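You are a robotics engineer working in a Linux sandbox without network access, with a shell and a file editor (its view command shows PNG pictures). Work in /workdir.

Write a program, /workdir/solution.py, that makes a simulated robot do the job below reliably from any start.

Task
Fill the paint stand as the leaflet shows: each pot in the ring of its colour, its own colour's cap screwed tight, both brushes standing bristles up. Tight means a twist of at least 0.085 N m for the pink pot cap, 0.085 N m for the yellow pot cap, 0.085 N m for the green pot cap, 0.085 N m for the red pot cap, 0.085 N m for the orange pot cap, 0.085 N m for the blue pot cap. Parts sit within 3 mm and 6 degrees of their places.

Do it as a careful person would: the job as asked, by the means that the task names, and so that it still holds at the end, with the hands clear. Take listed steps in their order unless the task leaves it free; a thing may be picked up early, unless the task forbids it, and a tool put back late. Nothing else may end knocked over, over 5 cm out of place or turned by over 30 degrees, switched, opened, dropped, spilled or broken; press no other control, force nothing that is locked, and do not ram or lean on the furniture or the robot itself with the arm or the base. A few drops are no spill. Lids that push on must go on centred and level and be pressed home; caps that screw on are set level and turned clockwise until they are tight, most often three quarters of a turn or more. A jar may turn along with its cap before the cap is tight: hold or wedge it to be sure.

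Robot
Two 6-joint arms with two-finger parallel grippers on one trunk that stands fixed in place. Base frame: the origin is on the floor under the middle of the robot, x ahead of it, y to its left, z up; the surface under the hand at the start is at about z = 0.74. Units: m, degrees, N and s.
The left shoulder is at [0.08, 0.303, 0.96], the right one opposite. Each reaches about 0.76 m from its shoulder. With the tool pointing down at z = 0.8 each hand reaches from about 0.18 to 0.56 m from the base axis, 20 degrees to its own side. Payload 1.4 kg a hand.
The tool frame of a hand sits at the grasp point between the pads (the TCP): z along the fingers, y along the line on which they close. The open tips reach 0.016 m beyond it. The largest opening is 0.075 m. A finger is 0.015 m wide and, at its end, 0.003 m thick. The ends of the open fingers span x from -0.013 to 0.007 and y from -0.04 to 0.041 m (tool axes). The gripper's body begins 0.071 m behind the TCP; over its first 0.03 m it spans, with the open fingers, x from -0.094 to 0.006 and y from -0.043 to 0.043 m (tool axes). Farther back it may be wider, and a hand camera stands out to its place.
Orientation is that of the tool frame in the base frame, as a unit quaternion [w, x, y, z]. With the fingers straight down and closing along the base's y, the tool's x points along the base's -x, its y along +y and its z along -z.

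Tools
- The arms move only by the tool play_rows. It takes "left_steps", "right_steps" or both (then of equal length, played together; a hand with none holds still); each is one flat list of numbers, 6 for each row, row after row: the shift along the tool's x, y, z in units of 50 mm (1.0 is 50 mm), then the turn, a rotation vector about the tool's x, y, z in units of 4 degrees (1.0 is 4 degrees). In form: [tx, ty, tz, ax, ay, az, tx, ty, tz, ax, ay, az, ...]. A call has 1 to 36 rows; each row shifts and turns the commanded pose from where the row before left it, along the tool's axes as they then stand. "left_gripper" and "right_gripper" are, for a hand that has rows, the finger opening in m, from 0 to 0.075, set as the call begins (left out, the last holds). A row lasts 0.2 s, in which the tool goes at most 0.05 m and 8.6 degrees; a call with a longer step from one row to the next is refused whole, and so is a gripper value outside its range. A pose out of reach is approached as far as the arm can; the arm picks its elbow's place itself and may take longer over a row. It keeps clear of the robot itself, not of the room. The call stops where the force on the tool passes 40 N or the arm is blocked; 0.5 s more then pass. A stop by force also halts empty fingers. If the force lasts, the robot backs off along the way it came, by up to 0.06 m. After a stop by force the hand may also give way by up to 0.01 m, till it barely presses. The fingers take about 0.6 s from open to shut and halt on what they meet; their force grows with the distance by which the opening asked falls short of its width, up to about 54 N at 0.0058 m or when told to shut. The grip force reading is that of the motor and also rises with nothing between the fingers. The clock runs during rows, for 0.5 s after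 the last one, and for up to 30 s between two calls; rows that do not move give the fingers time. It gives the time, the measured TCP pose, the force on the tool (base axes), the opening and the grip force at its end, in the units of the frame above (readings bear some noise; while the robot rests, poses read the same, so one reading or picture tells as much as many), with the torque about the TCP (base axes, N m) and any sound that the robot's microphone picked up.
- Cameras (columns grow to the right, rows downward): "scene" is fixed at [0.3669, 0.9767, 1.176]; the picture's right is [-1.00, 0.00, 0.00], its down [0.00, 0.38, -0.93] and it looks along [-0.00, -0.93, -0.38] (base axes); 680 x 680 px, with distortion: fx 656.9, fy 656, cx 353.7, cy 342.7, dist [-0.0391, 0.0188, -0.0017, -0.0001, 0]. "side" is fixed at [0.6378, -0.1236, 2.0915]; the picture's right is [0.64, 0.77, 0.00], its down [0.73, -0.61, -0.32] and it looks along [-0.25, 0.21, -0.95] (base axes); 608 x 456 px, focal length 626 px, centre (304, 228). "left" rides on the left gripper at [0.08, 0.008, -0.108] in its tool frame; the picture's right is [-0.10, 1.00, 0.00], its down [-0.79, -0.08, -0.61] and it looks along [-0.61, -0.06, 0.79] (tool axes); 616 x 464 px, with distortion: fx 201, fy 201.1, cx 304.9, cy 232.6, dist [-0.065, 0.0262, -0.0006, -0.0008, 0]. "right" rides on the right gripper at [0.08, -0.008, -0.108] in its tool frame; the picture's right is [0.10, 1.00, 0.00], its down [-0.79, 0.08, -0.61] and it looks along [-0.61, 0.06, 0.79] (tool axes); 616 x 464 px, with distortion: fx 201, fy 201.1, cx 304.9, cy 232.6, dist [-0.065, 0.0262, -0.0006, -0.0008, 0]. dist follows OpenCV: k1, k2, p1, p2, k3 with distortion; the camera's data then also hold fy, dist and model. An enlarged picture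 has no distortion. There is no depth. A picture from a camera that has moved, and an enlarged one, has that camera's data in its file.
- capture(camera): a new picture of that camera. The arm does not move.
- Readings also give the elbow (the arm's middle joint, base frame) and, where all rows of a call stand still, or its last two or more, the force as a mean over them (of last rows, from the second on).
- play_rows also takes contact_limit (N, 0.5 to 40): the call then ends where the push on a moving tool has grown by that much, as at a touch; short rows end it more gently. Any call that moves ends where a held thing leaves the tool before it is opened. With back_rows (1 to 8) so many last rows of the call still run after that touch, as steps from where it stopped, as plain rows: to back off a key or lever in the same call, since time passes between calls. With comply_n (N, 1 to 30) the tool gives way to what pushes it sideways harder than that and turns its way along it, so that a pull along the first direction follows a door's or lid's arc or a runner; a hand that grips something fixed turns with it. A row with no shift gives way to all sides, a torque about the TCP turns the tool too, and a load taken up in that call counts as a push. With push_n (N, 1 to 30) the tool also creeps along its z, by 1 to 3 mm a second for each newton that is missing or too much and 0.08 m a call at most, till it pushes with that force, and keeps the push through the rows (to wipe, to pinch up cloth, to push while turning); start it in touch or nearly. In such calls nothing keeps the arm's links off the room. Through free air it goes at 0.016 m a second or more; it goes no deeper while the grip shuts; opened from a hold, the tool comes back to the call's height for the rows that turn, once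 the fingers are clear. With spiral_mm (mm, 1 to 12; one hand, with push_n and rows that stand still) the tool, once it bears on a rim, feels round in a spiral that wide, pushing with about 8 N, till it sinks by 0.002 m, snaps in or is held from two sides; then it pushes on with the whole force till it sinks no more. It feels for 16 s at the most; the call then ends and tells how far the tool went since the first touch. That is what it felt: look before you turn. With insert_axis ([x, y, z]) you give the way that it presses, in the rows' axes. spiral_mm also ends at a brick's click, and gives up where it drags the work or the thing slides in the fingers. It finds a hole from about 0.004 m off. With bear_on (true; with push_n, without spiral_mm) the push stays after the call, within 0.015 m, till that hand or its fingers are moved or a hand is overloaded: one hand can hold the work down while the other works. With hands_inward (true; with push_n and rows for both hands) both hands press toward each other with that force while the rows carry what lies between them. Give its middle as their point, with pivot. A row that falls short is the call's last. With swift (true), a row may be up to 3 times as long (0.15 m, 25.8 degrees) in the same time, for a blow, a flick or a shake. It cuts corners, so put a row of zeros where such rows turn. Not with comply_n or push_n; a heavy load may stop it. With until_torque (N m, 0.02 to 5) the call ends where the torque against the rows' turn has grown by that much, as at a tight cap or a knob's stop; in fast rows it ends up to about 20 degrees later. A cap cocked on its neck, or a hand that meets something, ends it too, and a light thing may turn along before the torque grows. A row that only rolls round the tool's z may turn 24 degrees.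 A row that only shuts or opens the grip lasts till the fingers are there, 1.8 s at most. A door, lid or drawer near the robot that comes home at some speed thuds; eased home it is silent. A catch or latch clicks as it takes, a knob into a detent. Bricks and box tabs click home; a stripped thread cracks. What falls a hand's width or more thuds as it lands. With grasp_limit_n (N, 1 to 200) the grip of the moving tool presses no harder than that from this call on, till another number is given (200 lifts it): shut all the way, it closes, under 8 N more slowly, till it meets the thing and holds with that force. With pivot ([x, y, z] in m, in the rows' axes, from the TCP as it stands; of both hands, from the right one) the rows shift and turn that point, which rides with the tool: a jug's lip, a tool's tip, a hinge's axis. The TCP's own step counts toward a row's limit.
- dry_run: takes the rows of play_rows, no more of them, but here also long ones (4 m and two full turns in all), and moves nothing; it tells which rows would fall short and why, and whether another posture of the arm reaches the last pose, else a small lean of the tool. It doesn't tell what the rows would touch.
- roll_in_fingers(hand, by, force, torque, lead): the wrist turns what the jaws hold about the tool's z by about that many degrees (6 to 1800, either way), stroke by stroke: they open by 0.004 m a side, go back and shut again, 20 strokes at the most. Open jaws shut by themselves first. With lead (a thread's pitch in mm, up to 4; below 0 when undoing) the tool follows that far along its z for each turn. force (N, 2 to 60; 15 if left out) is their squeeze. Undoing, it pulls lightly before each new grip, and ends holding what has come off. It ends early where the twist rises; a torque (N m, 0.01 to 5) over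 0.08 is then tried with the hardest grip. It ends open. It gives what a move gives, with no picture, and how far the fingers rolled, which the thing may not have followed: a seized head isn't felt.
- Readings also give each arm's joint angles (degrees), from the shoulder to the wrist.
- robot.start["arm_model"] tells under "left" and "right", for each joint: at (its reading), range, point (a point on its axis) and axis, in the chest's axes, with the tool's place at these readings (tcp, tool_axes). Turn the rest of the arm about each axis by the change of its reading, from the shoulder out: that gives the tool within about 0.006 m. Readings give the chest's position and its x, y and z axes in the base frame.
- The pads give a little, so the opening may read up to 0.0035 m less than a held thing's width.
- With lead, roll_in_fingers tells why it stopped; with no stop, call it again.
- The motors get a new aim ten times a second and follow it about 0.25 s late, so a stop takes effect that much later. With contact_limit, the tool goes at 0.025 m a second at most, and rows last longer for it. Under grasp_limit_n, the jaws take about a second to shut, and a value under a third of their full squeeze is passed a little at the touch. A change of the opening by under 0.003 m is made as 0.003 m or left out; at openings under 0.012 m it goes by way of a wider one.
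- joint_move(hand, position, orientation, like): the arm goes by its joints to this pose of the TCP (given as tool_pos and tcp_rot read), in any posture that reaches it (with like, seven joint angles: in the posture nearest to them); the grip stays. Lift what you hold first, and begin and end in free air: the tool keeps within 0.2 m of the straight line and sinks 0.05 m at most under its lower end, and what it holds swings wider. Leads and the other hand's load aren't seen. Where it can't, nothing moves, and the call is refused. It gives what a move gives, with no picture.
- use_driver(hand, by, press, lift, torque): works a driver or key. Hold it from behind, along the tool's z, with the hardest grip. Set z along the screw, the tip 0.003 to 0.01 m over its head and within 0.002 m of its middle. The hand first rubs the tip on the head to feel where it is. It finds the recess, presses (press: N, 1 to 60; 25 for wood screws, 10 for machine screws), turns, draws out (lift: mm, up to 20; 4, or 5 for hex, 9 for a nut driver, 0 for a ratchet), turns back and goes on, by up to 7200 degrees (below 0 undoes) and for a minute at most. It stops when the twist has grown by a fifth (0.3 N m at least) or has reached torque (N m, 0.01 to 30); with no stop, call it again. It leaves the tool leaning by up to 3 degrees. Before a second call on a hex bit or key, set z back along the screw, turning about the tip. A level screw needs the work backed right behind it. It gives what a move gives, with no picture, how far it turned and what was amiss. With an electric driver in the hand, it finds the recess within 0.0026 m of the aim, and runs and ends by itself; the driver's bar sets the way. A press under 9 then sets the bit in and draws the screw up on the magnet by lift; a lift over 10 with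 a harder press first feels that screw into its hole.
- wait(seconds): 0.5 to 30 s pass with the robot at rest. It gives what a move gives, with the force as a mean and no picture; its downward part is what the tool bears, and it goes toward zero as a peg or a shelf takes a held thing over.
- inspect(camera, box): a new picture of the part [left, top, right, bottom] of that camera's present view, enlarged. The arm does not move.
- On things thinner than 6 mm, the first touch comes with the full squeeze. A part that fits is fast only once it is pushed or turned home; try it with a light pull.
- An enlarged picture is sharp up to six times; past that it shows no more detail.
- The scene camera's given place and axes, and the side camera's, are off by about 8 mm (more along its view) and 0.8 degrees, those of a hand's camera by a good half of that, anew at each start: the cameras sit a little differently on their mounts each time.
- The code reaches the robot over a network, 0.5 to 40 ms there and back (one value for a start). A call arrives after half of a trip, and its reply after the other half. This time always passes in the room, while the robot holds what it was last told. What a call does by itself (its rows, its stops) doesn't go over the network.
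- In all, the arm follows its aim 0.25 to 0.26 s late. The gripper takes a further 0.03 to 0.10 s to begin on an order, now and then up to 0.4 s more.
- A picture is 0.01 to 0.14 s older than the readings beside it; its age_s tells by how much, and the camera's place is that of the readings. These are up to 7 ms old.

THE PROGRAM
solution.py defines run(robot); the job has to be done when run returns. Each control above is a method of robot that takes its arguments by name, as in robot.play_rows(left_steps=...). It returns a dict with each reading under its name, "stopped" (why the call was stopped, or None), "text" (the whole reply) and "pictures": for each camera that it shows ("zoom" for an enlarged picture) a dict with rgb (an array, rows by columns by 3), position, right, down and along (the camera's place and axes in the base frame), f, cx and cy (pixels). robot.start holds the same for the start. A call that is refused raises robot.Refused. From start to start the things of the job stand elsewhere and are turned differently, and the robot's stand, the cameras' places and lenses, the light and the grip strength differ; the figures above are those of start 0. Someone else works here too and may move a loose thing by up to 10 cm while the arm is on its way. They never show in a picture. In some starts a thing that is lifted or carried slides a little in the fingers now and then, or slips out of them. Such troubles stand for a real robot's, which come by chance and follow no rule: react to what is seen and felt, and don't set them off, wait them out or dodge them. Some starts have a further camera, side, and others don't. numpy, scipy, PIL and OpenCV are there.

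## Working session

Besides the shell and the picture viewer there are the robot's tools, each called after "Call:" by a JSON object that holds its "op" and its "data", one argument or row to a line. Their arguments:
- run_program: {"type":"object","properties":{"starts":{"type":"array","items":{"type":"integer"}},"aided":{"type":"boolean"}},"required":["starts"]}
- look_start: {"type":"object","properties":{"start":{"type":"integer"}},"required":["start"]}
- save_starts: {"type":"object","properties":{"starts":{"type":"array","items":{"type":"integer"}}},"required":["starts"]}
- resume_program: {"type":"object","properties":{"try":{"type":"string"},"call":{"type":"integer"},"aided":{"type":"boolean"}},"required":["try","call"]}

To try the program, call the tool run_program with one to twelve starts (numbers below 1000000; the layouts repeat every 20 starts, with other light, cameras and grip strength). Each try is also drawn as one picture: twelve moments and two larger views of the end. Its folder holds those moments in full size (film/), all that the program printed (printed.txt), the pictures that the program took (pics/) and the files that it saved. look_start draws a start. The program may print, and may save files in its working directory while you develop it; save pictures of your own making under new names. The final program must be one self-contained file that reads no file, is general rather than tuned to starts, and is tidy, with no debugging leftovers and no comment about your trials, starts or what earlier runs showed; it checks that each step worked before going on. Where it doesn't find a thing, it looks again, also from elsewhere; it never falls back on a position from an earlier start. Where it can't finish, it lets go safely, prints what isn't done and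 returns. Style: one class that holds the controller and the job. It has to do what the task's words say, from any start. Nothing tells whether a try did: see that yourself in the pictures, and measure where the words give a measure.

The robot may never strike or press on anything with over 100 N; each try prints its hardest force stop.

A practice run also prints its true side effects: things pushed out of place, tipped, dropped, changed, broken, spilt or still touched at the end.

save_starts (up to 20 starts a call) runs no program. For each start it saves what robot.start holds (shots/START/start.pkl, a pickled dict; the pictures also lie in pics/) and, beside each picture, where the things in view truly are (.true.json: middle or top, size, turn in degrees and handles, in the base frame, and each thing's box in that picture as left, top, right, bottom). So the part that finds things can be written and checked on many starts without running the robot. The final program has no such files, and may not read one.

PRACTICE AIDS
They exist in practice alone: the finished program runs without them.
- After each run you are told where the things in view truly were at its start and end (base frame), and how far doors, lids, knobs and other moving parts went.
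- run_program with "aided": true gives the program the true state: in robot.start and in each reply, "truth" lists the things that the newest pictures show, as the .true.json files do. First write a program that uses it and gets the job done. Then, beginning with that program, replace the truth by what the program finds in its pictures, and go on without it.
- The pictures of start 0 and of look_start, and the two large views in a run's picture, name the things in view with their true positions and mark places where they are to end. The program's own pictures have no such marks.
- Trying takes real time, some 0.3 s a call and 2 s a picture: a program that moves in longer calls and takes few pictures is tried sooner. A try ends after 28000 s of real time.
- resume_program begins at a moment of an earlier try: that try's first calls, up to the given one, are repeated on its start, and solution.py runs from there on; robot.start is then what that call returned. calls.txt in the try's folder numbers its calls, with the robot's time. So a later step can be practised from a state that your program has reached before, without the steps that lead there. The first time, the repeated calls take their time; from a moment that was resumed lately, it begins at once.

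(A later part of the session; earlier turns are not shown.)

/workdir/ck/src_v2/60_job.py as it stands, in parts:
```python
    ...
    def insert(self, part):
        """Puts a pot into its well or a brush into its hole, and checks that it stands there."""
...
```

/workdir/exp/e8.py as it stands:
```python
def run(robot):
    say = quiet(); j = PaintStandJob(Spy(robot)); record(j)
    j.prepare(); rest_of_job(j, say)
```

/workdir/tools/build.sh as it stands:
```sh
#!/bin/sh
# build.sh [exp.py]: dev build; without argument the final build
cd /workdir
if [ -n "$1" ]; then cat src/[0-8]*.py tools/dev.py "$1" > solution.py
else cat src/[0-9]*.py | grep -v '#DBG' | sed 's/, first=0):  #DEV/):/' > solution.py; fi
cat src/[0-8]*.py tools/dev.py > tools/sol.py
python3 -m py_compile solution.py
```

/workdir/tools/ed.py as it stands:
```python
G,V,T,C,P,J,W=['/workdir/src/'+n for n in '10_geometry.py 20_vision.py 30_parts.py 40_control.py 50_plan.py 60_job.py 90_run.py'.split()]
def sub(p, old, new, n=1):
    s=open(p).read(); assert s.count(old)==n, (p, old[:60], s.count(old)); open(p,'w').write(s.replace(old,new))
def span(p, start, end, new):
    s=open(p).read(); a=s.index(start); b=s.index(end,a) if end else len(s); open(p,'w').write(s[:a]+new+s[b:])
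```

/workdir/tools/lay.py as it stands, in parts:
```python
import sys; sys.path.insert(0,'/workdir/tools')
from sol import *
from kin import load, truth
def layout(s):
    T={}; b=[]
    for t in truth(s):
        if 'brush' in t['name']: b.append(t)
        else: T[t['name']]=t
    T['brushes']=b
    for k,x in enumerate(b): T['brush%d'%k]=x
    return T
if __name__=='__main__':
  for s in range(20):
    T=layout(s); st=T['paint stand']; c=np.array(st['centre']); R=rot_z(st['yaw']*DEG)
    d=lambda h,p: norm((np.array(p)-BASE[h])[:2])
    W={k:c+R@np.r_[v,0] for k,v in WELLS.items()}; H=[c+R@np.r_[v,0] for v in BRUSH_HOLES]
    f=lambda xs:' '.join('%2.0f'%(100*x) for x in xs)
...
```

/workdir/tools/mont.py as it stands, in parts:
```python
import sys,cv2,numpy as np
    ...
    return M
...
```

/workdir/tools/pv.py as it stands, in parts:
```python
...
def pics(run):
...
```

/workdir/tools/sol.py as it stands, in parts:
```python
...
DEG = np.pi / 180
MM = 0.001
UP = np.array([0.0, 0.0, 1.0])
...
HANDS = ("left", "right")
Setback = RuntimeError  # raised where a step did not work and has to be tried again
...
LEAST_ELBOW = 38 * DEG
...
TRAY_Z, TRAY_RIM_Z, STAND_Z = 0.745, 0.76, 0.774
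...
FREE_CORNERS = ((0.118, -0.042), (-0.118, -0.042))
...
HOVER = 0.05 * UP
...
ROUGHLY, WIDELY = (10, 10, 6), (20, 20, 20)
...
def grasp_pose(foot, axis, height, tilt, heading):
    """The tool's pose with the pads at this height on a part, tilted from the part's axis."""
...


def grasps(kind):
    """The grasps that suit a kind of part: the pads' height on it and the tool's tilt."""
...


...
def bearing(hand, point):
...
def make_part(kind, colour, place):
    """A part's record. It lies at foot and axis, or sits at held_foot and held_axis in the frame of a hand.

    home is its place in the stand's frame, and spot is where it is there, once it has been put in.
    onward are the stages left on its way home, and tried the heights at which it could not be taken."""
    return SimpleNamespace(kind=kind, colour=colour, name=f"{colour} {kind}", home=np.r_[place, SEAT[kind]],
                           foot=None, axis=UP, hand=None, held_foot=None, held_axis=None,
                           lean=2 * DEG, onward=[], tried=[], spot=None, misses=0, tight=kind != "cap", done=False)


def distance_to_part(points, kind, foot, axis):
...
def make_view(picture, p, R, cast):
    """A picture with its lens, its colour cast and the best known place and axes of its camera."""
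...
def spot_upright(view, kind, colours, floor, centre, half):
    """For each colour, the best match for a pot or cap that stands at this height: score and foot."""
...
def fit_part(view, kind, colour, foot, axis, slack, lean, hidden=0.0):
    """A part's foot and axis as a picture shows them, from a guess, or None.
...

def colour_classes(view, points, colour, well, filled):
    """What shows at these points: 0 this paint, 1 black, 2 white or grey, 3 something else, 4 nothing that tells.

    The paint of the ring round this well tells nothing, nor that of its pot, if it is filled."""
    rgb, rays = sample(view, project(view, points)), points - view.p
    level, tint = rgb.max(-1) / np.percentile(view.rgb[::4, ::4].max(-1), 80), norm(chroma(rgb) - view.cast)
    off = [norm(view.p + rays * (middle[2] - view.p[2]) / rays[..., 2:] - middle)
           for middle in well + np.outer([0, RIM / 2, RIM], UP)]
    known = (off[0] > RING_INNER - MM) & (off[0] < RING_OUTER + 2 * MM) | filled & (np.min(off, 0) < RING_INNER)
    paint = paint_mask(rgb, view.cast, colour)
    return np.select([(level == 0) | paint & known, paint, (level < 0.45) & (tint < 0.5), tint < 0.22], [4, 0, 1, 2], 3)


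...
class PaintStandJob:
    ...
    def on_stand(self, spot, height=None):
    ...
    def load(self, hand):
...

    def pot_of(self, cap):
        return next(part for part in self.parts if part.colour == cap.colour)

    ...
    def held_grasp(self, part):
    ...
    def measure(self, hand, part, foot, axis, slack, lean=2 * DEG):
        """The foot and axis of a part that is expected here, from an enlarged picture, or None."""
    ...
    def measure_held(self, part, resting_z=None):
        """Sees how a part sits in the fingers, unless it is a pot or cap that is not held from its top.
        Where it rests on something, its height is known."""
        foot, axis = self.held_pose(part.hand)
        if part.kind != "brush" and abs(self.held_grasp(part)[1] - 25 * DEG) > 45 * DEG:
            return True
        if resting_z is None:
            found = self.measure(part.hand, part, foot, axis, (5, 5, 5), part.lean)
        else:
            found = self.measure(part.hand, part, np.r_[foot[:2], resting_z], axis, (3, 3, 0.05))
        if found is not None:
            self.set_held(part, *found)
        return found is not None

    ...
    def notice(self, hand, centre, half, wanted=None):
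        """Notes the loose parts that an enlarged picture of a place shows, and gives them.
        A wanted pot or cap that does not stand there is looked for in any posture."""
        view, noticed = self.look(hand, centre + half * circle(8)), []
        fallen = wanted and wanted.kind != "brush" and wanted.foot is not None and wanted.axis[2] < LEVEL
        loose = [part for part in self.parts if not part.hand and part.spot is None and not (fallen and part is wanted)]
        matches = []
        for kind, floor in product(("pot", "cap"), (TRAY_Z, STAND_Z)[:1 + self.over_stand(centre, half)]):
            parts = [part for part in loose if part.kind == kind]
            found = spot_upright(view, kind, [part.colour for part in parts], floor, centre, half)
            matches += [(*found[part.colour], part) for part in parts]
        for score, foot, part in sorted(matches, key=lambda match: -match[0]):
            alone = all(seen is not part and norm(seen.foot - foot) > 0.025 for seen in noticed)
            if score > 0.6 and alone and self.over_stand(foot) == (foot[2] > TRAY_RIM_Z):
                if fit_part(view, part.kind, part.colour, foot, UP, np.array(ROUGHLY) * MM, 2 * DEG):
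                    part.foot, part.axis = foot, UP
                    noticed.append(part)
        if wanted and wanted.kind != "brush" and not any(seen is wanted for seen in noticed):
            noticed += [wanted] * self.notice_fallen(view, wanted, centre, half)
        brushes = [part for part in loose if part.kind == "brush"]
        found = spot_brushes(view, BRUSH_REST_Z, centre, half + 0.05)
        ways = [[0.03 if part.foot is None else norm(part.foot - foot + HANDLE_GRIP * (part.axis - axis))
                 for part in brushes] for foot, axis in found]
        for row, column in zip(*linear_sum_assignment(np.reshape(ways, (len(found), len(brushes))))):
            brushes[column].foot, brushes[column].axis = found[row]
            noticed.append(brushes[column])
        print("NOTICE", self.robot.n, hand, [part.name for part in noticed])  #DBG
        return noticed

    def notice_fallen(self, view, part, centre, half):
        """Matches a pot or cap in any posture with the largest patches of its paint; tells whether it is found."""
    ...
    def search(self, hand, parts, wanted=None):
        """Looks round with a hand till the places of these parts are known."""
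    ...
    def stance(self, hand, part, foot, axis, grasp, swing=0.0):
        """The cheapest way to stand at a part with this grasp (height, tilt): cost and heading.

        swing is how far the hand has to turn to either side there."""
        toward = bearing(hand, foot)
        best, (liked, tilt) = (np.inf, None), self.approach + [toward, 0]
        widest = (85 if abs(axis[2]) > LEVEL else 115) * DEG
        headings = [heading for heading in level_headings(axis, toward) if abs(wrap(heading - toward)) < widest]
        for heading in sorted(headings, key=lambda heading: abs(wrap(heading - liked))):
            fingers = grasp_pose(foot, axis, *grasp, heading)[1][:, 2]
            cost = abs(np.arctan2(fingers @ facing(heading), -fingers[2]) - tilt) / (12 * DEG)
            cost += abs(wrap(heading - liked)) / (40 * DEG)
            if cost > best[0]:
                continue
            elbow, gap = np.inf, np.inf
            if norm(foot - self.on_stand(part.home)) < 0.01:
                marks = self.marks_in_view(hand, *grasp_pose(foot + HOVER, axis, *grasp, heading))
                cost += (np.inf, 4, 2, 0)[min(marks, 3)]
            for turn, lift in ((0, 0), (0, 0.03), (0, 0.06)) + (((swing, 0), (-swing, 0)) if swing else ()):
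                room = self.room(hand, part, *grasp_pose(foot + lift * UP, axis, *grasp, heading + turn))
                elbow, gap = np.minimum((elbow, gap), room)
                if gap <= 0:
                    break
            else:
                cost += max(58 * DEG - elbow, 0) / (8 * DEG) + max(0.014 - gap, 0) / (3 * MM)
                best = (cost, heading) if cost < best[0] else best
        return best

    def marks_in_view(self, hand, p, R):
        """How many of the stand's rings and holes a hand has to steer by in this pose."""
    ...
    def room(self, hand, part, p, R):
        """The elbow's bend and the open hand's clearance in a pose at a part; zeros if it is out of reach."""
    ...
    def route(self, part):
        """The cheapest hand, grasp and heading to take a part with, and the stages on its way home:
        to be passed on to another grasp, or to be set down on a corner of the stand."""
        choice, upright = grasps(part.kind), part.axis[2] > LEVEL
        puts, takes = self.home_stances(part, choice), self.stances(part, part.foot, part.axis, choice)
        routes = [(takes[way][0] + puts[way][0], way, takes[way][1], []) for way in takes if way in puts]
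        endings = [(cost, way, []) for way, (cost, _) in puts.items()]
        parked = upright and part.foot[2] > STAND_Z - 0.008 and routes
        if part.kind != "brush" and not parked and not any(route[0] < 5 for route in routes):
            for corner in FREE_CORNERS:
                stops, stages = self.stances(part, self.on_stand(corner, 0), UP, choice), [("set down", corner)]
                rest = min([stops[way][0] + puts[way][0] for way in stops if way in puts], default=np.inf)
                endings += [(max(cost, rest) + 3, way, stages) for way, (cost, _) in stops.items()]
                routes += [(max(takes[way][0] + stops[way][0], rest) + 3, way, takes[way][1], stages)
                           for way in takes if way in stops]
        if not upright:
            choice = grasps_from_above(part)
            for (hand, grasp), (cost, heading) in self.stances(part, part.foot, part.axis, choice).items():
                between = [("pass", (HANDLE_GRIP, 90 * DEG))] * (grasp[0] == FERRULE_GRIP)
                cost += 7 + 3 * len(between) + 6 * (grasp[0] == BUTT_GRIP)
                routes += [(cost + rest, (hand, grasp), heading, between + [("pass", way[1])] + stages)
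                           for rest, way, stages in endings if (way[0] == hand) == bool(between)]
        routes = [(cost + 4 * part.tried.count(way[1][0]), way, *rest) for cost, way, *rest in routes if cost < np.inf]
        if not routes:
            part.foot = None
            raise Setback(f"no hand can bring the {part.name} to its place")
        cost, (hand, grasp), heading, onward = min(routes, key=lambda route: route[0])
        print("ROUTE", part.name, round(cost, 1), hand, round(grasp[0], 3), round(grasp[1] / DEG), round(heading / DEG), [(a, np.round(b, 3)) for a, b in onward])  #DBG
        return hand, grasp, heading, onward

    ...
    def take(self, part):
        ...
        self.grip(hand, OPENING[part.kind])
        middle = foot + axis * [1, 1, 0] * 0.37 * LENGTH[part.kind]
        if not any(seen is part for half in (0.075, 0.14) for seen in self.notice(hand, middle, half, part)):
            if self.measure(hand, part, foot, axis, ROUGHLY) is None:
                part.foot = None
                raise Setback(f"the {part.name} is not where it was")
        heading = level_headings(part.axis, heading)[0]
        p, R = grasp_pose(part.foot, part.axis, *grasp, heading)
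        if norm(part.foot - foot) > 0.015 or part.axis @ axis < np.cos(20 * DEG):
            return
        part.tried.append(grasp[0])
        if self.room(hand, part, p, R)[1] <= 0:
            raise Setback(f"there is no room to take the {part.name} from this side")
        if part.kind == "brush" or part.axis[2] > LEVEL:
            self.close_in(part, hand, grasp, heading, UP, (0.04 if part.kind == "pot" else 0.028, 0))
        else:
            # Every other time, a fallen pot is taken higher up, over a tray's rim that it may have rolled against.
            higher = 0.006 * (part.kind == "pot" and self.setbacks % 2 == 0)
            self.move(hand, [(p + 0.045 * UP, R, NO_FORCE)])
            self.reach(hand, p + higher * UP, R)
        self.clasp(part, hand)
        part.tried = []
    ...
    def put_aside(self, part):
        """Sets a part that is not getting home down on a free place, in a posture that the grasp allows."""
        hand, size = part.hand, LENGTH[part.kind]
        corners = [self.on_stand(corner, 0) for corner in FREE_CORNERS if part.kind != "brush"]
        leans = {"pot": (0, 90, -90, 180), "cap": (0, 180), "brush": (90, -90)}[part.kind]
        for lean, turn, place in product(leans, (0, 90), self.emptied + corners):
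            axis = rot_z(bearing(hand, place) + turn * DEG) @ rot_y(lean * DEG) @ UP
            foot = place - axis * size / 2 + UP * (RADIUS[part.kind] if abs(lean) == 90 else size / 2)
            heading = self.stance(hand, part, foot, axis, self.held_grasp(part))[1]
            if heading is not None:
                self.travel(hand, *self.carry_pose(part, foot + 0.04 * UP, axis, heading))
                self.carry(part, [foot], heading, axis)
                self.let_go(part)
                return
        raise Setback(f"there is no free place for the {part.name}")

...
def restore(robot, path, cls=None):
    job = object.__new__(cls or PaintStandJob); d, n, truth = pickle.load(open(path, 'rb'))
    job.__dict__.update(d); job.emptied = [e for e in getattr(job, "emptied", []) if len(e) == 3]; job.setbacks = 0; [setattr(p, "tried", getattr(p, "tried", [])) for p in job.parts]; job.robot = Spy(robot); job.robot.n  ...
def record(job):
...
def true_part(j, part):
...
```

```bash
cd /workdir && cat > tools/t74.py <<'EOF'
import sys,types,pickle; sys.path.insert(0,'/workdir/tools')
import sol; from sol import *
class R: start={}; Refused=KeyError
def V(run,n):
    d=pickle.load(open(f'/workdir/runs/{run}/views/%04d.pkl'%n,'rb')); v=SimpleNamespace(**d['view']); v.rgb=v.rgb.astype(np.float32); return v,d
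if __name__=='__main__':
  for n in (192,196):
    v,d=V('063_start610',n); st=d['stand']; c=st[0]+st[1]@[-.118,-.042,0]
    for fl in (TRAY_Z,STAND_Z):
        s,f=spot_upright(v,'pot',['blue'],fl,c,.075)['blue']
        r=fit_part(v,'pot','blue',f,UP,np.array(ROUGHLY)*MM,2*DEG)
        print(n,fl,round(s,2),(f-c)/MM,v.counts,r and (r[0]-c)/MM)
    r=fit_part(v,'pot','blue',c,UP,np.array(ROUGHLY)*MM,2*DEG);print('  direct',v.counts,r and (r[0]-c)/MM)
  j=restore(R,'/workdir/runs/063_start613/ck_8.pkl'); cap=j.parts[8]; home=j.on_stand(cap.home)
  for h in HANDS:
    for t in (20,25,30,35,37,38,39,40,41,42,45,50):
        g=(0.001+0.005*np.cos(t*DEG)+0.007*np.sin(t*DEG),t*DEG); c,hd=j.stance(h,cap,home,UP,g,15*DEG)
        hd=bearing(h,home) if hd is None else hd
        rooms=np.array([j.room(h,cap,*grasp_pose(home+l*UP,UP,*g,hd+u*DEG)) for u,l in ((0,0),(0,.03),(0,.06),(15,0),(-15,0))])
        print(h,t,round(c,1),round((hd-bearing(h,home))/DEG),np.round(rooms[:,0]/DEG),np.round(rooms[:,1]/MM),j.marks_in_view(h,*grasp_pose(home+HOVER,UP,*g,hd)))
  j.route(cap)
EOF
python3 tools/t74.py; grep -n -A8 'def make_view' src/20_vision.py; cat runs/062_start613/pics/$(ls runs/062_start613/pics | grep json | sed -n 60p) | tr -d ' \n' | cut -c1-500
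```

```text
192 0.745 0.71 [ 20.   5. -29.] [0, 0, 0] None
192 0.774 0.6 [-16.25  -3.75   0.  ] [0, 0, 0] None
  direct [57, 59, 61] [ 0.9164 -2.6487  0.03  ]
196 0.745 0.96 [ 12.5   0.  -29. ] [35, 33, 34] [ 10.8835   0.3129 -24.2269]
196 0.774 0.97 [-1.25 -5.    0.  ] [50, 51, 44] [-1.1487 -4.6416  1.2691]
  direct [43, 51, 47] [-1.2319 -4.6472  1.4664]
left 20 inf 0 [0. 0. 0. 0. 0.] [0. 0. 0. 0. 0.] 8
left 25 inf 0 [40.  0.  0.  0.  0.] [23.  0.  0.  0.  0.] 8
left 30 2.6 0 [56. 53. 47. 54. 55.] [24. 35. 59. 20. 23.] 8
left 35 1.7 0 [68. 65. 61. 66. 66.] [24. 35. 59. 20. 21.] 8
left 37 1.8 0 [72. 69. 66. 70. 70.] [24. 35. 59. 20. 21.] 8
left 38 1.9 0 [74. 71. 68. 72. 72.] [24. 36. 59. 20. 20.] 8
left 39 2.0 0 [76. 73. 70. 73. 74.] [24. 36. 59. 20. 20.] 8
left 40 2.1 0 [77. 75. 72. 75. 76.] [23. 36. 59. 20. 20.] 8
left 41 2.2 0 [79. 77. 74. 77. 77.] [23. 36. 59. 20. 19.] 8
left 42 2.2 0 [81. 79. 76. 79. 79.] [23. 36. 59. 20. 19.] 8
left 45 2.5 0 [85. 84. 81. 83. 84.] [22. 36. 59. 20. 18.] 8
left 50 2.9 0 [92. 91. 89. 90. 90.] [19. 36. 59. 20. 17.] 8
right 20 inf 0 [0. 0. 0. 0. 0.] [0. 0. 0. 0. 0.] 7
right 25 inf 0 [0. 0. 0. 0. 0.] [0. 0. 0. 0. 0.] 5
right 30 inf 0 [0. 0. 0. 0. 0.] [0. 0. 0. 0. 0.] 5
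right 35 inf 0 [0. 0. 0. 0. 0.] [0. 0. 0. 0. 0.] 5
right 37 inf 0 [40.  0.  0.  0.  0.] [14.  0.  0.  0.  0.] 5
right 38 inf 0 [44. 40.  0. 40. 40.] [14. 31.  0. 15. 16.] 5
right 39 inf 0 [47. 43.  0. 44. 43.] [14. 31.  0. 14. 16.] 5
right 40 4.3 0 [50. 47. 42. 47. 46.] [14. 31. 56. 14. 16.] 5
right 41 4.0 0 [53. 50. 45. 50. 49.] [13. 31. 56. 14. 16.] 5
right 42 3.7 0 [55. 53. 48. 53. 52.] [13. 31. 56. 14. 16.] 5
right 45 3.1 0 [62. 60. 57. 60. 59.] [13. 32. 56. 13. 16.] 5
right 50 3.8 0 [72. 70. 68. 69. 69.] [12. 32. 57. 11. 16.] 5
ROUTE pink cap 7.8 right 0.009 40 -60 []
4:def make_view(picture, p, R, cast):
5-    """A picture with its lens, its colour cast and the best known place and axes of its camera."""
6-    return SimpleNamespace(rgb=picture["rgb"].astype(np.float32), p=p, R=R, cast=cast,
7-                           f=np.array([picture["f"], picture.get("fy", picture["f"])]),
8-                           centre=np.array([picture["cx"], picture["cy"]]) - 0.5,
9-                           dist=np.array(picture.get("dist", np.zeros(5)))[:4])
10-
11-
12-def pixels(view, points):
{"position":[0.4553,0.1661,0.8876],"right":[0.4266,0.9004,0.0846],"down":[0.055,-0.1191,0.9914],"along":[0.9028,-0.4183,-0.1003],"f":398.6,"cx":467.0,"cy":478.5,"age_s":0.106}
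```

```bash
cd /workdir && python3 - <<'EOF'
import re,glob
for f in sorted(glob.glob('runs/054_*/log.txt')+glob.glob('runs/063_*/log.txt')):
    out=[];on=None
    for l in open(f):
        m=re.search(r"^ON \d+ (\w+) (\d+) (\d+) \('rel (-?\d+)",l)
        if m and on is None: on=int(m[4]);who=m[1][0]+m[2];tw=[]
        m=re.search(r"STROKE.*, (-?[\d.]+)\] *$",l)
        if m: tw.append(float(m[1]))
        m=re.search(r"^OFF \('rel (-?\d+)",l)
        if m: out.append('%s:%d(%.2f,%.2f)'%(who,(on-int(m[1]))%360,min(tw),sorted(tw)[-2]));on=None
    print(f[5:17],*out)
EOF
```

```text
054_start306 l15:315(0.10,0.17) l15:318(0.07,0.16) l15:317(0.01,0.16) l20:320(0.07,0.16) l15:317(0.08,0.16) l15:319(0.03,0.17)
054_start307 r25:319(0.00,0.12) l20:318(0.01,0.12) l15:315(0.00,0.14) r15:317(0.05,0.14) r15:321(0.02,0.17) l15:318(-0.01,0.13)
054_start312 l15:318(0.07,0.17) l15:310(0.09,0.16) l15:317(0.04,0.13) l15:318(0.06,0.19) l15:319(0.06,0.18) r15:318(0.02,0.13)
054_start314 l15:315(0.01,0.13) r15:315(0.00,0.12) r15:321(-0.02,0.15) l20:317(0.04,0.16) r25:316(-0.02,0.12) r20:315(-0.04,0.13)
054_start315 l25:324(0.03,0.17) l20:319(0.03,0.14) l15:321(0.01,0.13) l15:321(0.01,0.15) l15:321(0.02,0.13) l15:318(0.03,0.14)
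054_start318 r15:318(0.05,0.12) r25:317(0.02,0.13) r30:317(0.05,0.13) r15:317(0.00,0.15) r15:313(0.00,0.17) l20:318(0.09,0.17)
054_start319 l15:322(0.05,0.20) l15:320(0.01,0.15) l15:317(0.04,0.15) l15:320(0.04,0.16) l15:320(0.06,0.14) l15:321(0.03,0.16)
063_start602 l40:318(0.08,0.17) l30:305(0.06,0.18) r15:317(0.03,0.12) r40:321(-0.03,0.12)
063_start608
063_start610
063_start613 r40:320(0.04,0.14) r40:317(0.01,0.17) l35:315(0.03,0.14)
```

```bash
cd /workdir && sed -n '/===== pink pot/,/===== blue pot/p' runs/063_start613/log.txt | grep 'MEASURE\|ROUTE' | cut -c1-120; cat > tools/t75.py <<'EOF'
import sys,json; sys.path.insert(0,'/workdir/tools')
from t74 import *
from pv import pics
P=pics('062_start613'); v,d=V('063_start613',int(sys.argv[1])); k,c,foot,axis,slack,lean,hid=d['args']
for n in (159,163,166,169,174):
    js=json.load(open(P[n][:-4]+'.json')); js['rgb']=cv2.imread(P[n])[...,::-1]
    w=make_view(js,v.p,v.R,v.cast)
    for sl in ((5,5,5),ROUGHLY,WIDELY):
        r=fit_part(w,k,c,foot,axis,np.array(sl)*MM,3*DEG)
        print(n,sl,max(w.counts),w.counts[:3],r and (np.round((r[0]-foot)/MM,1),np.round(np.arccos(r[1]@axis)/DEG)))
EOF
python3 tools/t75.py $(sed -n '/===== pink pot/,/===== blue pot/p' runs/063_start613/log.txt | grep 'MEASURE.*(5, 5, 5)' | head -1 | cut -d' ' -f2); python3 tools/pv.py 062_start613 4 380 159 163 166 169
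```

```text
ROUTE pink pot 3.3 left 0.024 35 3 []
MEASURE 171 pink pot (10, 10, 6) (array([1.8, 0.3, 0.8]), np.float64(1.0)) 
MEASURE 173 pink pot (10, 10, 6) (array([ 0.9, -2.2, -1. ]), np.float64(1.1)) 
MEASURE 177 pink pot (5, 5, 5) (array([  1.7,  -0.8, -10.3]), np.float64(1.1)) 
MEASURE 181 pink pot (5, 5, 5) (array([-0.2, -0.8,  0.2]), np.float64(1.6)) 
MEASURE 184 pink pot (5, 5, 5) (array([ 0.2,  0. , -0.4]), np.float64(0.7)) 
MEASURE 190 pink pot (1.2, 1.2, 5) (array([-0.5,  0.2,  0. ]), np.float64(0.5)) 
159 (5, 5, 5) 64 [63, 64, 60] (array([ 0.7, -0.1,  1.7]), np.float64(1.0))
159 (10, 10, 6) 63 [63, 63, 63] (array([ 0.5, -0. ,  1.7]), np.float64(1.0))
159 (20, 20, 20) 64 [64, 64, 62] (array([ 0.5, -0.1,  1.7]), np.float64(1.0))
163 (5, 5, 5) 0 [0, 0, 0] None
163 (10, 10, 6) 0 [0, 0, 0] None
163 (20, 20, 20) 67 [0, 0, 0] (array([  1.1,   1.4, -12.5]), np.float64(3.0))
166 (5, 5, 5) 0 [0, 0, 0] None
166 (10, 10, 6) 0 [0, 0, 0] None
166 (20, 20, 20) 65 [0, 0, 44] (array([  1.3,   2.3, -12.4]), np.float64(4.0))
169 (5, 5, 5) 50 [0, 0, 50] (array([ -0.7,   1.3, -11.8]), np.float64(3.0))
169 (10, 10, 6) 47 [0, 0, 47] (array([  0. ,   0.4, -11.9]), np.float64(1.0))
169 (20, 20, 20) 43 [0, 0, 37] (array([ 16.1,   2.5, -17.9]), np.float64(2.0))
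174 (5, 5, 5) 43 [0, 0, 43] (array([ -0.7,   1.1, -11.7]), np.float64(2.0))
174 (10, 10, 6) 51 [0, 0, 51] (array([ -1. ,   1.1, -11.6]), np.float64(2.0))
174 (20, 20, 20) 44 [0, 0, 44] (array([ 15.3,   1.5, -17.4]), np.float64(3.0))
```

View /workdir/v/a.png

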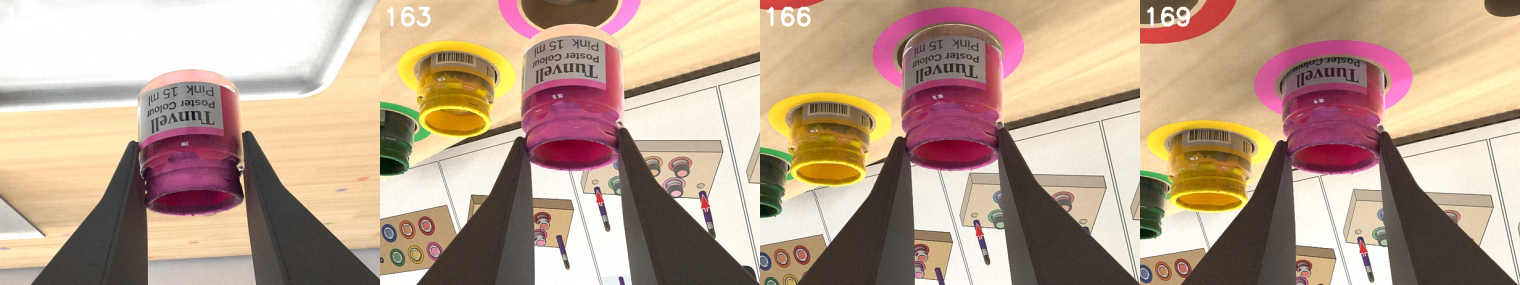

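```bash
cd /workdir/tools && cp sol.py sol_old.py && cat > p76.py <<'EOF'
from ed import *
# a known place is checked before a part counts as fallen
sub(P,'''        A wanted pot or cap that does not stand there is looked for in any posture."""''',
'''        A wanted pot or cap that is neither among them nor where it stood is looked for in any posture."""''')
sub(P,'''                if fit_part(view, part.kind, part.colour, foot, UP, np.array(ROUGHLY) * MM, 2 * DEG):
                    part.foot, part.axis = foot, UP''','''                if stands_at(view, part, foot):
                    part.foot, part.axis = foot, UP''')
sub(P,'''            noticed += [wanted] * self.notice_fallen(view, wanted, centre, half)
''','''            unmoved = wanted.foot is not None and not fallen and stands_at(view, wanted, wanted.foot)
            if unmoved or self.notice_fallen(view, wanted, centre, half):
                noticed.append(wanted)
''')
sub(T,'''def colour_classes(view, points, colour, well, filled):''','''def stands_at(view, part, foot):
    return fit_part(view, part.kind, part.colour, foot, UP, np.array(ROUGHLY) * MM, 2 * DEG) is not None


def colour_classes(view, points, colour, well, filled):''')
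# re-looks count
sub(J,'''np.cos(20 * DEG):
            return
''','''np.cos(20 * DEG):
            part.moves += 1
            if part.moves % 3 == 0:
                raise Setback(f"the {part.name} seems to lie otherwise at each look")
            return
''')
sub(G,'''                           lean=2 * DEG, onward=[], tried=[], spot=None, misses=0, tight=kind != "cap", done=False)''',
'''                           lean=2 * DEG, onward=[], tried=[], spot=None, moves=0, misses=0,
                           tight=kind != "cap", done=False)''')
sub(G,'''    onward are the stages left on its way home, and tried the heights at which it could not be taken."""''',
'''    onward are the stages left on its way home, and tried the heights of the grasps that did not serve.
    moves counts how often it was found to lie otherwise, and misses how often it was not seen in its place."""''')
# vacant places
sub(C,'''    def pot_of(self, cap):''','''    def vacant(self, place, part):
        """Tells whether nothing but this part is known to lie at a place."""
        others = [each for each in self.parts if each is not part and each.foot is not None and not each.hand]
        return all(distance_to_part(place[None], each.kind, each.foot, each.axis) > 0.02 for each in others)

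    def pot_of(self, cap):''')
sub(P,'''            for corner in FREE_CORNERS:''','''            for corner in (corner for corner in FREE_CORNERS if self.vacant(self.on_stand(corner, 0), part)):''')
sub(J,'''        for lean, turn, place in product(leans, (0, 90), self.emptied + corners):''',
'''        places = [place for place in self.emptied + corners if self.vacant(place, part)]
        part.tried.append(min(grasps(part.kind), key=lambda grasp: abs(grasp[1] - self.held_grasp(part)[1]))[0])
        for lean, turn, place in product(leans, (0, 90), places):''')
# reach margin
sub(P,'''                cost += max(58 * DEG - elbow, 0) / (8 * DEG) + max(0.014 - gap, 0) / (3 * MM)
''','''                # An arm that only just reaches fails if the grasp turns out a little steeper.
                cost += max(58 * DEG - elbow, 0) / (8 * DEG) + 3 * (elbow < LEAST_ELBOW + 8 * DEG)
                cost += max(0.014 - gap, 0) / (3 * MM)
''')
# slid parts
sub(C,'''            found = self.measure(part.hand, part, foot, axis, (5, 5, 5), part.lean)
''','''            found = (self.measure(part.hand, part, foot, axis, (5, 5, 5), part.lean)
                     or self.measure(part.hand, part, foot, axis, WIDELY, part.lean))
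''')
sub(C,'''        Where it rests on something, its height is known."""''','''        It may have slid there. Where it rests on something, its height is known."""''')
sub('/workdir/tools/dev.py','[setattr(p, "tried", getattr(p, "tried", [])) for p in job.parts];','[(setattr(p, "tried", getattr(p, "tried", [])), setattr(p, "moves", 0)) for p in job.parts];')
EOF
python3 p76.py && cd .. && tools/build.sh exp/e8.py && cp ck/solution_v5.py solution.py && cat > tools/t77.py <<'EOF'
import sys,types,io,contextlib,importlib; sys.path.insert(0,'/workdir/tools')
from lay import layout
from multiprocessing import Pool
import numpy as np
class R: start={}; Refused=KeyError
def plan(m,s,ck):
    j=m.restore(R,ck); T=layout(s); st=T['paint stand']; DEG=m.DEG
    j.state[36:]=[*st['centre'][:2],st['yaw']*DEG]; j.backlash=dict.fromkeys(m.HANDS,np.zeros(18)); j.robot.truth=T
    for p in j.parts:
        p.hand=p.spot=None; p.tried=[]
        try: p.foot,p.axis=m.true_part(j,p)
        except KeyError: p.foot=None
    out=[]
    for p in j.parts:
        r=''
        for k in range(3):
            if p.foot is None: r='?'; break
            b=io.StringIO()
            try:
                with contextlib.redirect_stdout(b): h,g,hd,on=j.route(p)
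            except m.Setback: r+='NONE'; break
            r+='%s%d'%(h[0],round(g[1]/DEG))+''.join('P%d'%round(w[1]/DEG) for a,w in on if a=='pass')
            if on and on[-1][0]=='set down': p.foot=j.on_stand(on[-1][1],0); r+='+'
            else: break
        p.spot=p.home.copy(); p.foot=j.on_stand(p.spot); p.axis=m.UP; out.append(r)
    return out
def one(a):
    o,n=[plan(importlib.import_module(k),*a) for k in ('sol_old','sol')]
    return a[0],a[1][23:26],[y if x==y else '['+x+'>'+y+']' for x,y in zip(o,n)]
if __name__=='__main__':
    far=[s for s in range(20) if layout(s)['paint stand']['centre'][0]>0.5]
    cks=['/workdir/runs/%s/ck_3.pkl'%r for r in ('063_start613','063_start610')]
    for r in Pool(6).imap(one,[(s,c) for s in far for c in cks]): print(r[0],r[1],*r[2],flush=True)
EOF
time OMP_NUM_THREADS=1 timeout 560 python3 tools/t77.py
```

```text
1 613 l20 l30 l40 l15 l20 l30 r20 r35 r15+l40 r25 r40 l40 r105P45 r105P55
1 610 l20 l30 l40 l15 l20 l30 r20 r35 r15+l40 r25 r15+l20 l40 r105P45 r105P55
2 613 l40 l30 l20 l25+r35 l40 l30 r40 r30 r15 r35 r25 r15 r105P55 r105P45
2 610 l35 l25 l20 l25+r35 l40 l30 r40 r30 r15 r35 r25 r15 r105P55 r105P45
5 613 l35 l20+r20 [l15+r35>l20+r35] l30 r40 l25+r40 r15 r25 r35 r25 r35 r40 r105P45 r105P90P50
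5 610 l35 l20+r20 [l15+r30>l20+r30] l30 r35 l25+r40 r15 r25 r35 r25 r30 r40 r105P45 r105P90P50
9 613 l45 l30 l25 l45 l35 l25 r15+l45 r30+l30 r20+l20 r40 r35 r30 r105P60 r105P45
9 610 l45 l30 l25 l45 l30 l25 r15+l45 r25+l30 r20+l20 r40 r35 r25 r105P70 r105P45
10 613 [l45>l45+r45] l40 l35 l45+r45 r45 l45 r40 r30 r15 r40 r30 r15 r105P65 r105P45
10 610 [l45>l45+r45] l40 l35 l45+r40 r45 l45 r40 r30 r15 r40 r30 r15 r105P65 r105P45
13 613 l10+r40 l45 l35 l40 l30 l20 r40 r40 r45 r25 r30 r35 r105P90P45 r105P45
13 610 l10+r40 l40 l35 l40 l30 l20 r40 r40 [r40>r45] r25 r25 r30 r105P90P45 r105P45
17 613 l30 l25 l25 l15 l15 l20 l30 r20+l25 l30 r30 l40 l20 r105P45 r105P45
17 610 l30 l25 l25 l15 l15 l20 l30 r20+l25 l30 r30 l40 l20 r105P45 r105P45
18 613 l15+r25 l40 l35 l35 l30 l20 r15 r25 r30 r15 r15 r20 r105P90P45 r105P45
18 610 l15+r25 l40 l35 l35 l25 l20 r15 r20 r30 r15 r15 r20 r105P90P45 r105P45
real	3m14.090s
user	6m20.801s
sys	0m0.316s
```

```bash
cd /workdir; ls; ls ck
```

```text
__pycache__
ck
exp
pics
runs
shots
solution.py
src
start0
tools
v
s0_pots.pkl
solution_v1.py
solution_v3.py
solution_v4.py
solution_v5.py
src_v1
src_v2
src_v4
src_v5
```

```bash
cd /workdir; cat tools/build.sh; wc -l src/*.py; cat tools/p76.py
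```

```text
#!/bin/sh
# build.sh [exp.py]: dev build; without argument the final build
cd /workdir
if [ -n "$1" ]; then cat src/[0-8]*.py tools/dev.py "$1" > solution.py
else cat src/[0-9]*.py | grep -v '#DBG' | sed 's/, first=0):  #DEV/):/' > solution.py; fi
cat src/[0-8]*.py tools/dev.py > tools/sol.py
python3 -m py_compile solution.py
  310 src/10_geometry.py
  218 src/20_vision.py
  243 src/30_parts.py
  414 src/40_control.py
  203 src/50_plan.py
  420 src/60_job.py
   16 src/90_run.py
 1824 total
from ed import *
# a known place is checked before a part counts as fallen
sub(P,'''        A wanted pot or cap that does not stand there is looked for in any posture."""''',
'''        A wanted pot or cap that is neither among them nor where it stood is looked for in any posture."""''')
sub(P,'''                if fit_part(view, part.kind, part.colour, foot, UP, np.array(ROUGHLY) * MM, 2 * DEG):
                    part.foot, part.axis = foot, UP''','''                if stands_at(view, part, foot):
                    part.foot, part.axis = foot, UP''')
sub(P,'''            noticed += [wanted] * self.notice_fallen(view, wanted, centre, half)
''','''            unmoved = wanted.foot is not None and not fallen and stands_at(view, wanted, wanted.foot)
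            if unmoved or self.notice_fallen(view, wanted, centre, half):
                noticed.append(wanted)
''')
sub(T,'''def colour_classes(view, points, colour, well, filled):''','''def stands_at(view, part, foot):
    return fit_part(view, part.kind, part.colour, foot, UP, np.array(ROUGHLY) * MM, 2 * DEG) is not None


def colour_classes(view, points, colour, well, filled):''')
# re-looks count
sub(J,'''np.cos(20 * DEG):
            return
''','''np.cos(20 * DEG):
            part.moves += 1
            if part.moves % 3 == 0:
                raise Setback(f"the {part.name} seems to lie otherwise at each look")
            return
''')
sub(G,'''                           lean=2 * DEG, onward=[], tried=[], spot=None, misses=0, tight=kind != "cap", done=False)''',
'''                           lean=2 * DEG, onward=[], tried=[], spot=None, moves=0, misses=0,
                           tight=kind != "cap", done=False)''')
sub(G,'''    onward are the stages left on its way home, and tried the heights at which it could not be taken."""''',
'''    onward are the stages left on its way home, and tried the heights of the grasps that did not serve.
    moves counts how often it was found to lie otherwise, and misses how often it was not seen in its place."""''')
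# vacant places
sub(C,'''    def pot_of(self, cap):''','''    def vacant(self, place, part):
        """Tells whether nothing but this part is known to lie at a place."""
        others = [each for each in self.parts if each is not part and each.foot is not None and not each.hand]
        return all(distance_to_part(place[None], each.kind, each.foot, each.axis) > 0.02 for each in others)

    def pot_of(self, cap):''')
sub(P,'''            for corner in FREE_CORNERS:''','''            for corner in (corner for corner in FREE_CORNERS if self.vacant(self.on_stand(corner, 0), part)):''')
sub(J,'''        for lean, turn, place in product(leans, (0, 90), self.emptied + corners):''',
'''        places = [place for place in self.emptied + corners if self.vacant(place, part)]
        part.tried.append(min(grasps(part.kind), key=lambda grasp: abs(grasp[1] - self.held_grasp(part)[1]))[0])
        for lean, turn, place in product(leans, (0, 90), places):''')
# reach margin
sub(P,'''                cost += max(58 * DEG - elbow, 0) / (8 * DEG) + max(0.014 - gap, 0) / (3 * MM)
''','''                # An arm that only just reaches fails if the grasp turns out a little steeper.
                cost += max(58 * DEG - elbow, 0) / (8 * DEG) + 3 * (elbow < LEAST_ELBOW + 8 * DEG)
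                cost += max(0.014 - gap, 0) / (3 * MM)
''')
# slid parts
sub(C,'''            found = self.measure(part.hand, part, foot, axis, (5, 5, 5), part.lean)
''','''            found = (self.measure(part.hand, part, foot, axis, (5, 5, 5), part.lean)
                     or self.measure(part.hand, part, foot, axis, WIDELY, part.lean))
''')
sub(C,'''        Where it rests on something, its height is known."""''','''        It may have slid there. Where it rests on something, its height is known."""''')
sub('/workdir/tools/dev.py','[setattr(p, "tried", getattr(p, "tried", [])) for p in job.parts];','[(setattr(p, "tried", getattr(p, "tried", [])), setattr(p, "moves", 0)) for p in job.parts];')
```

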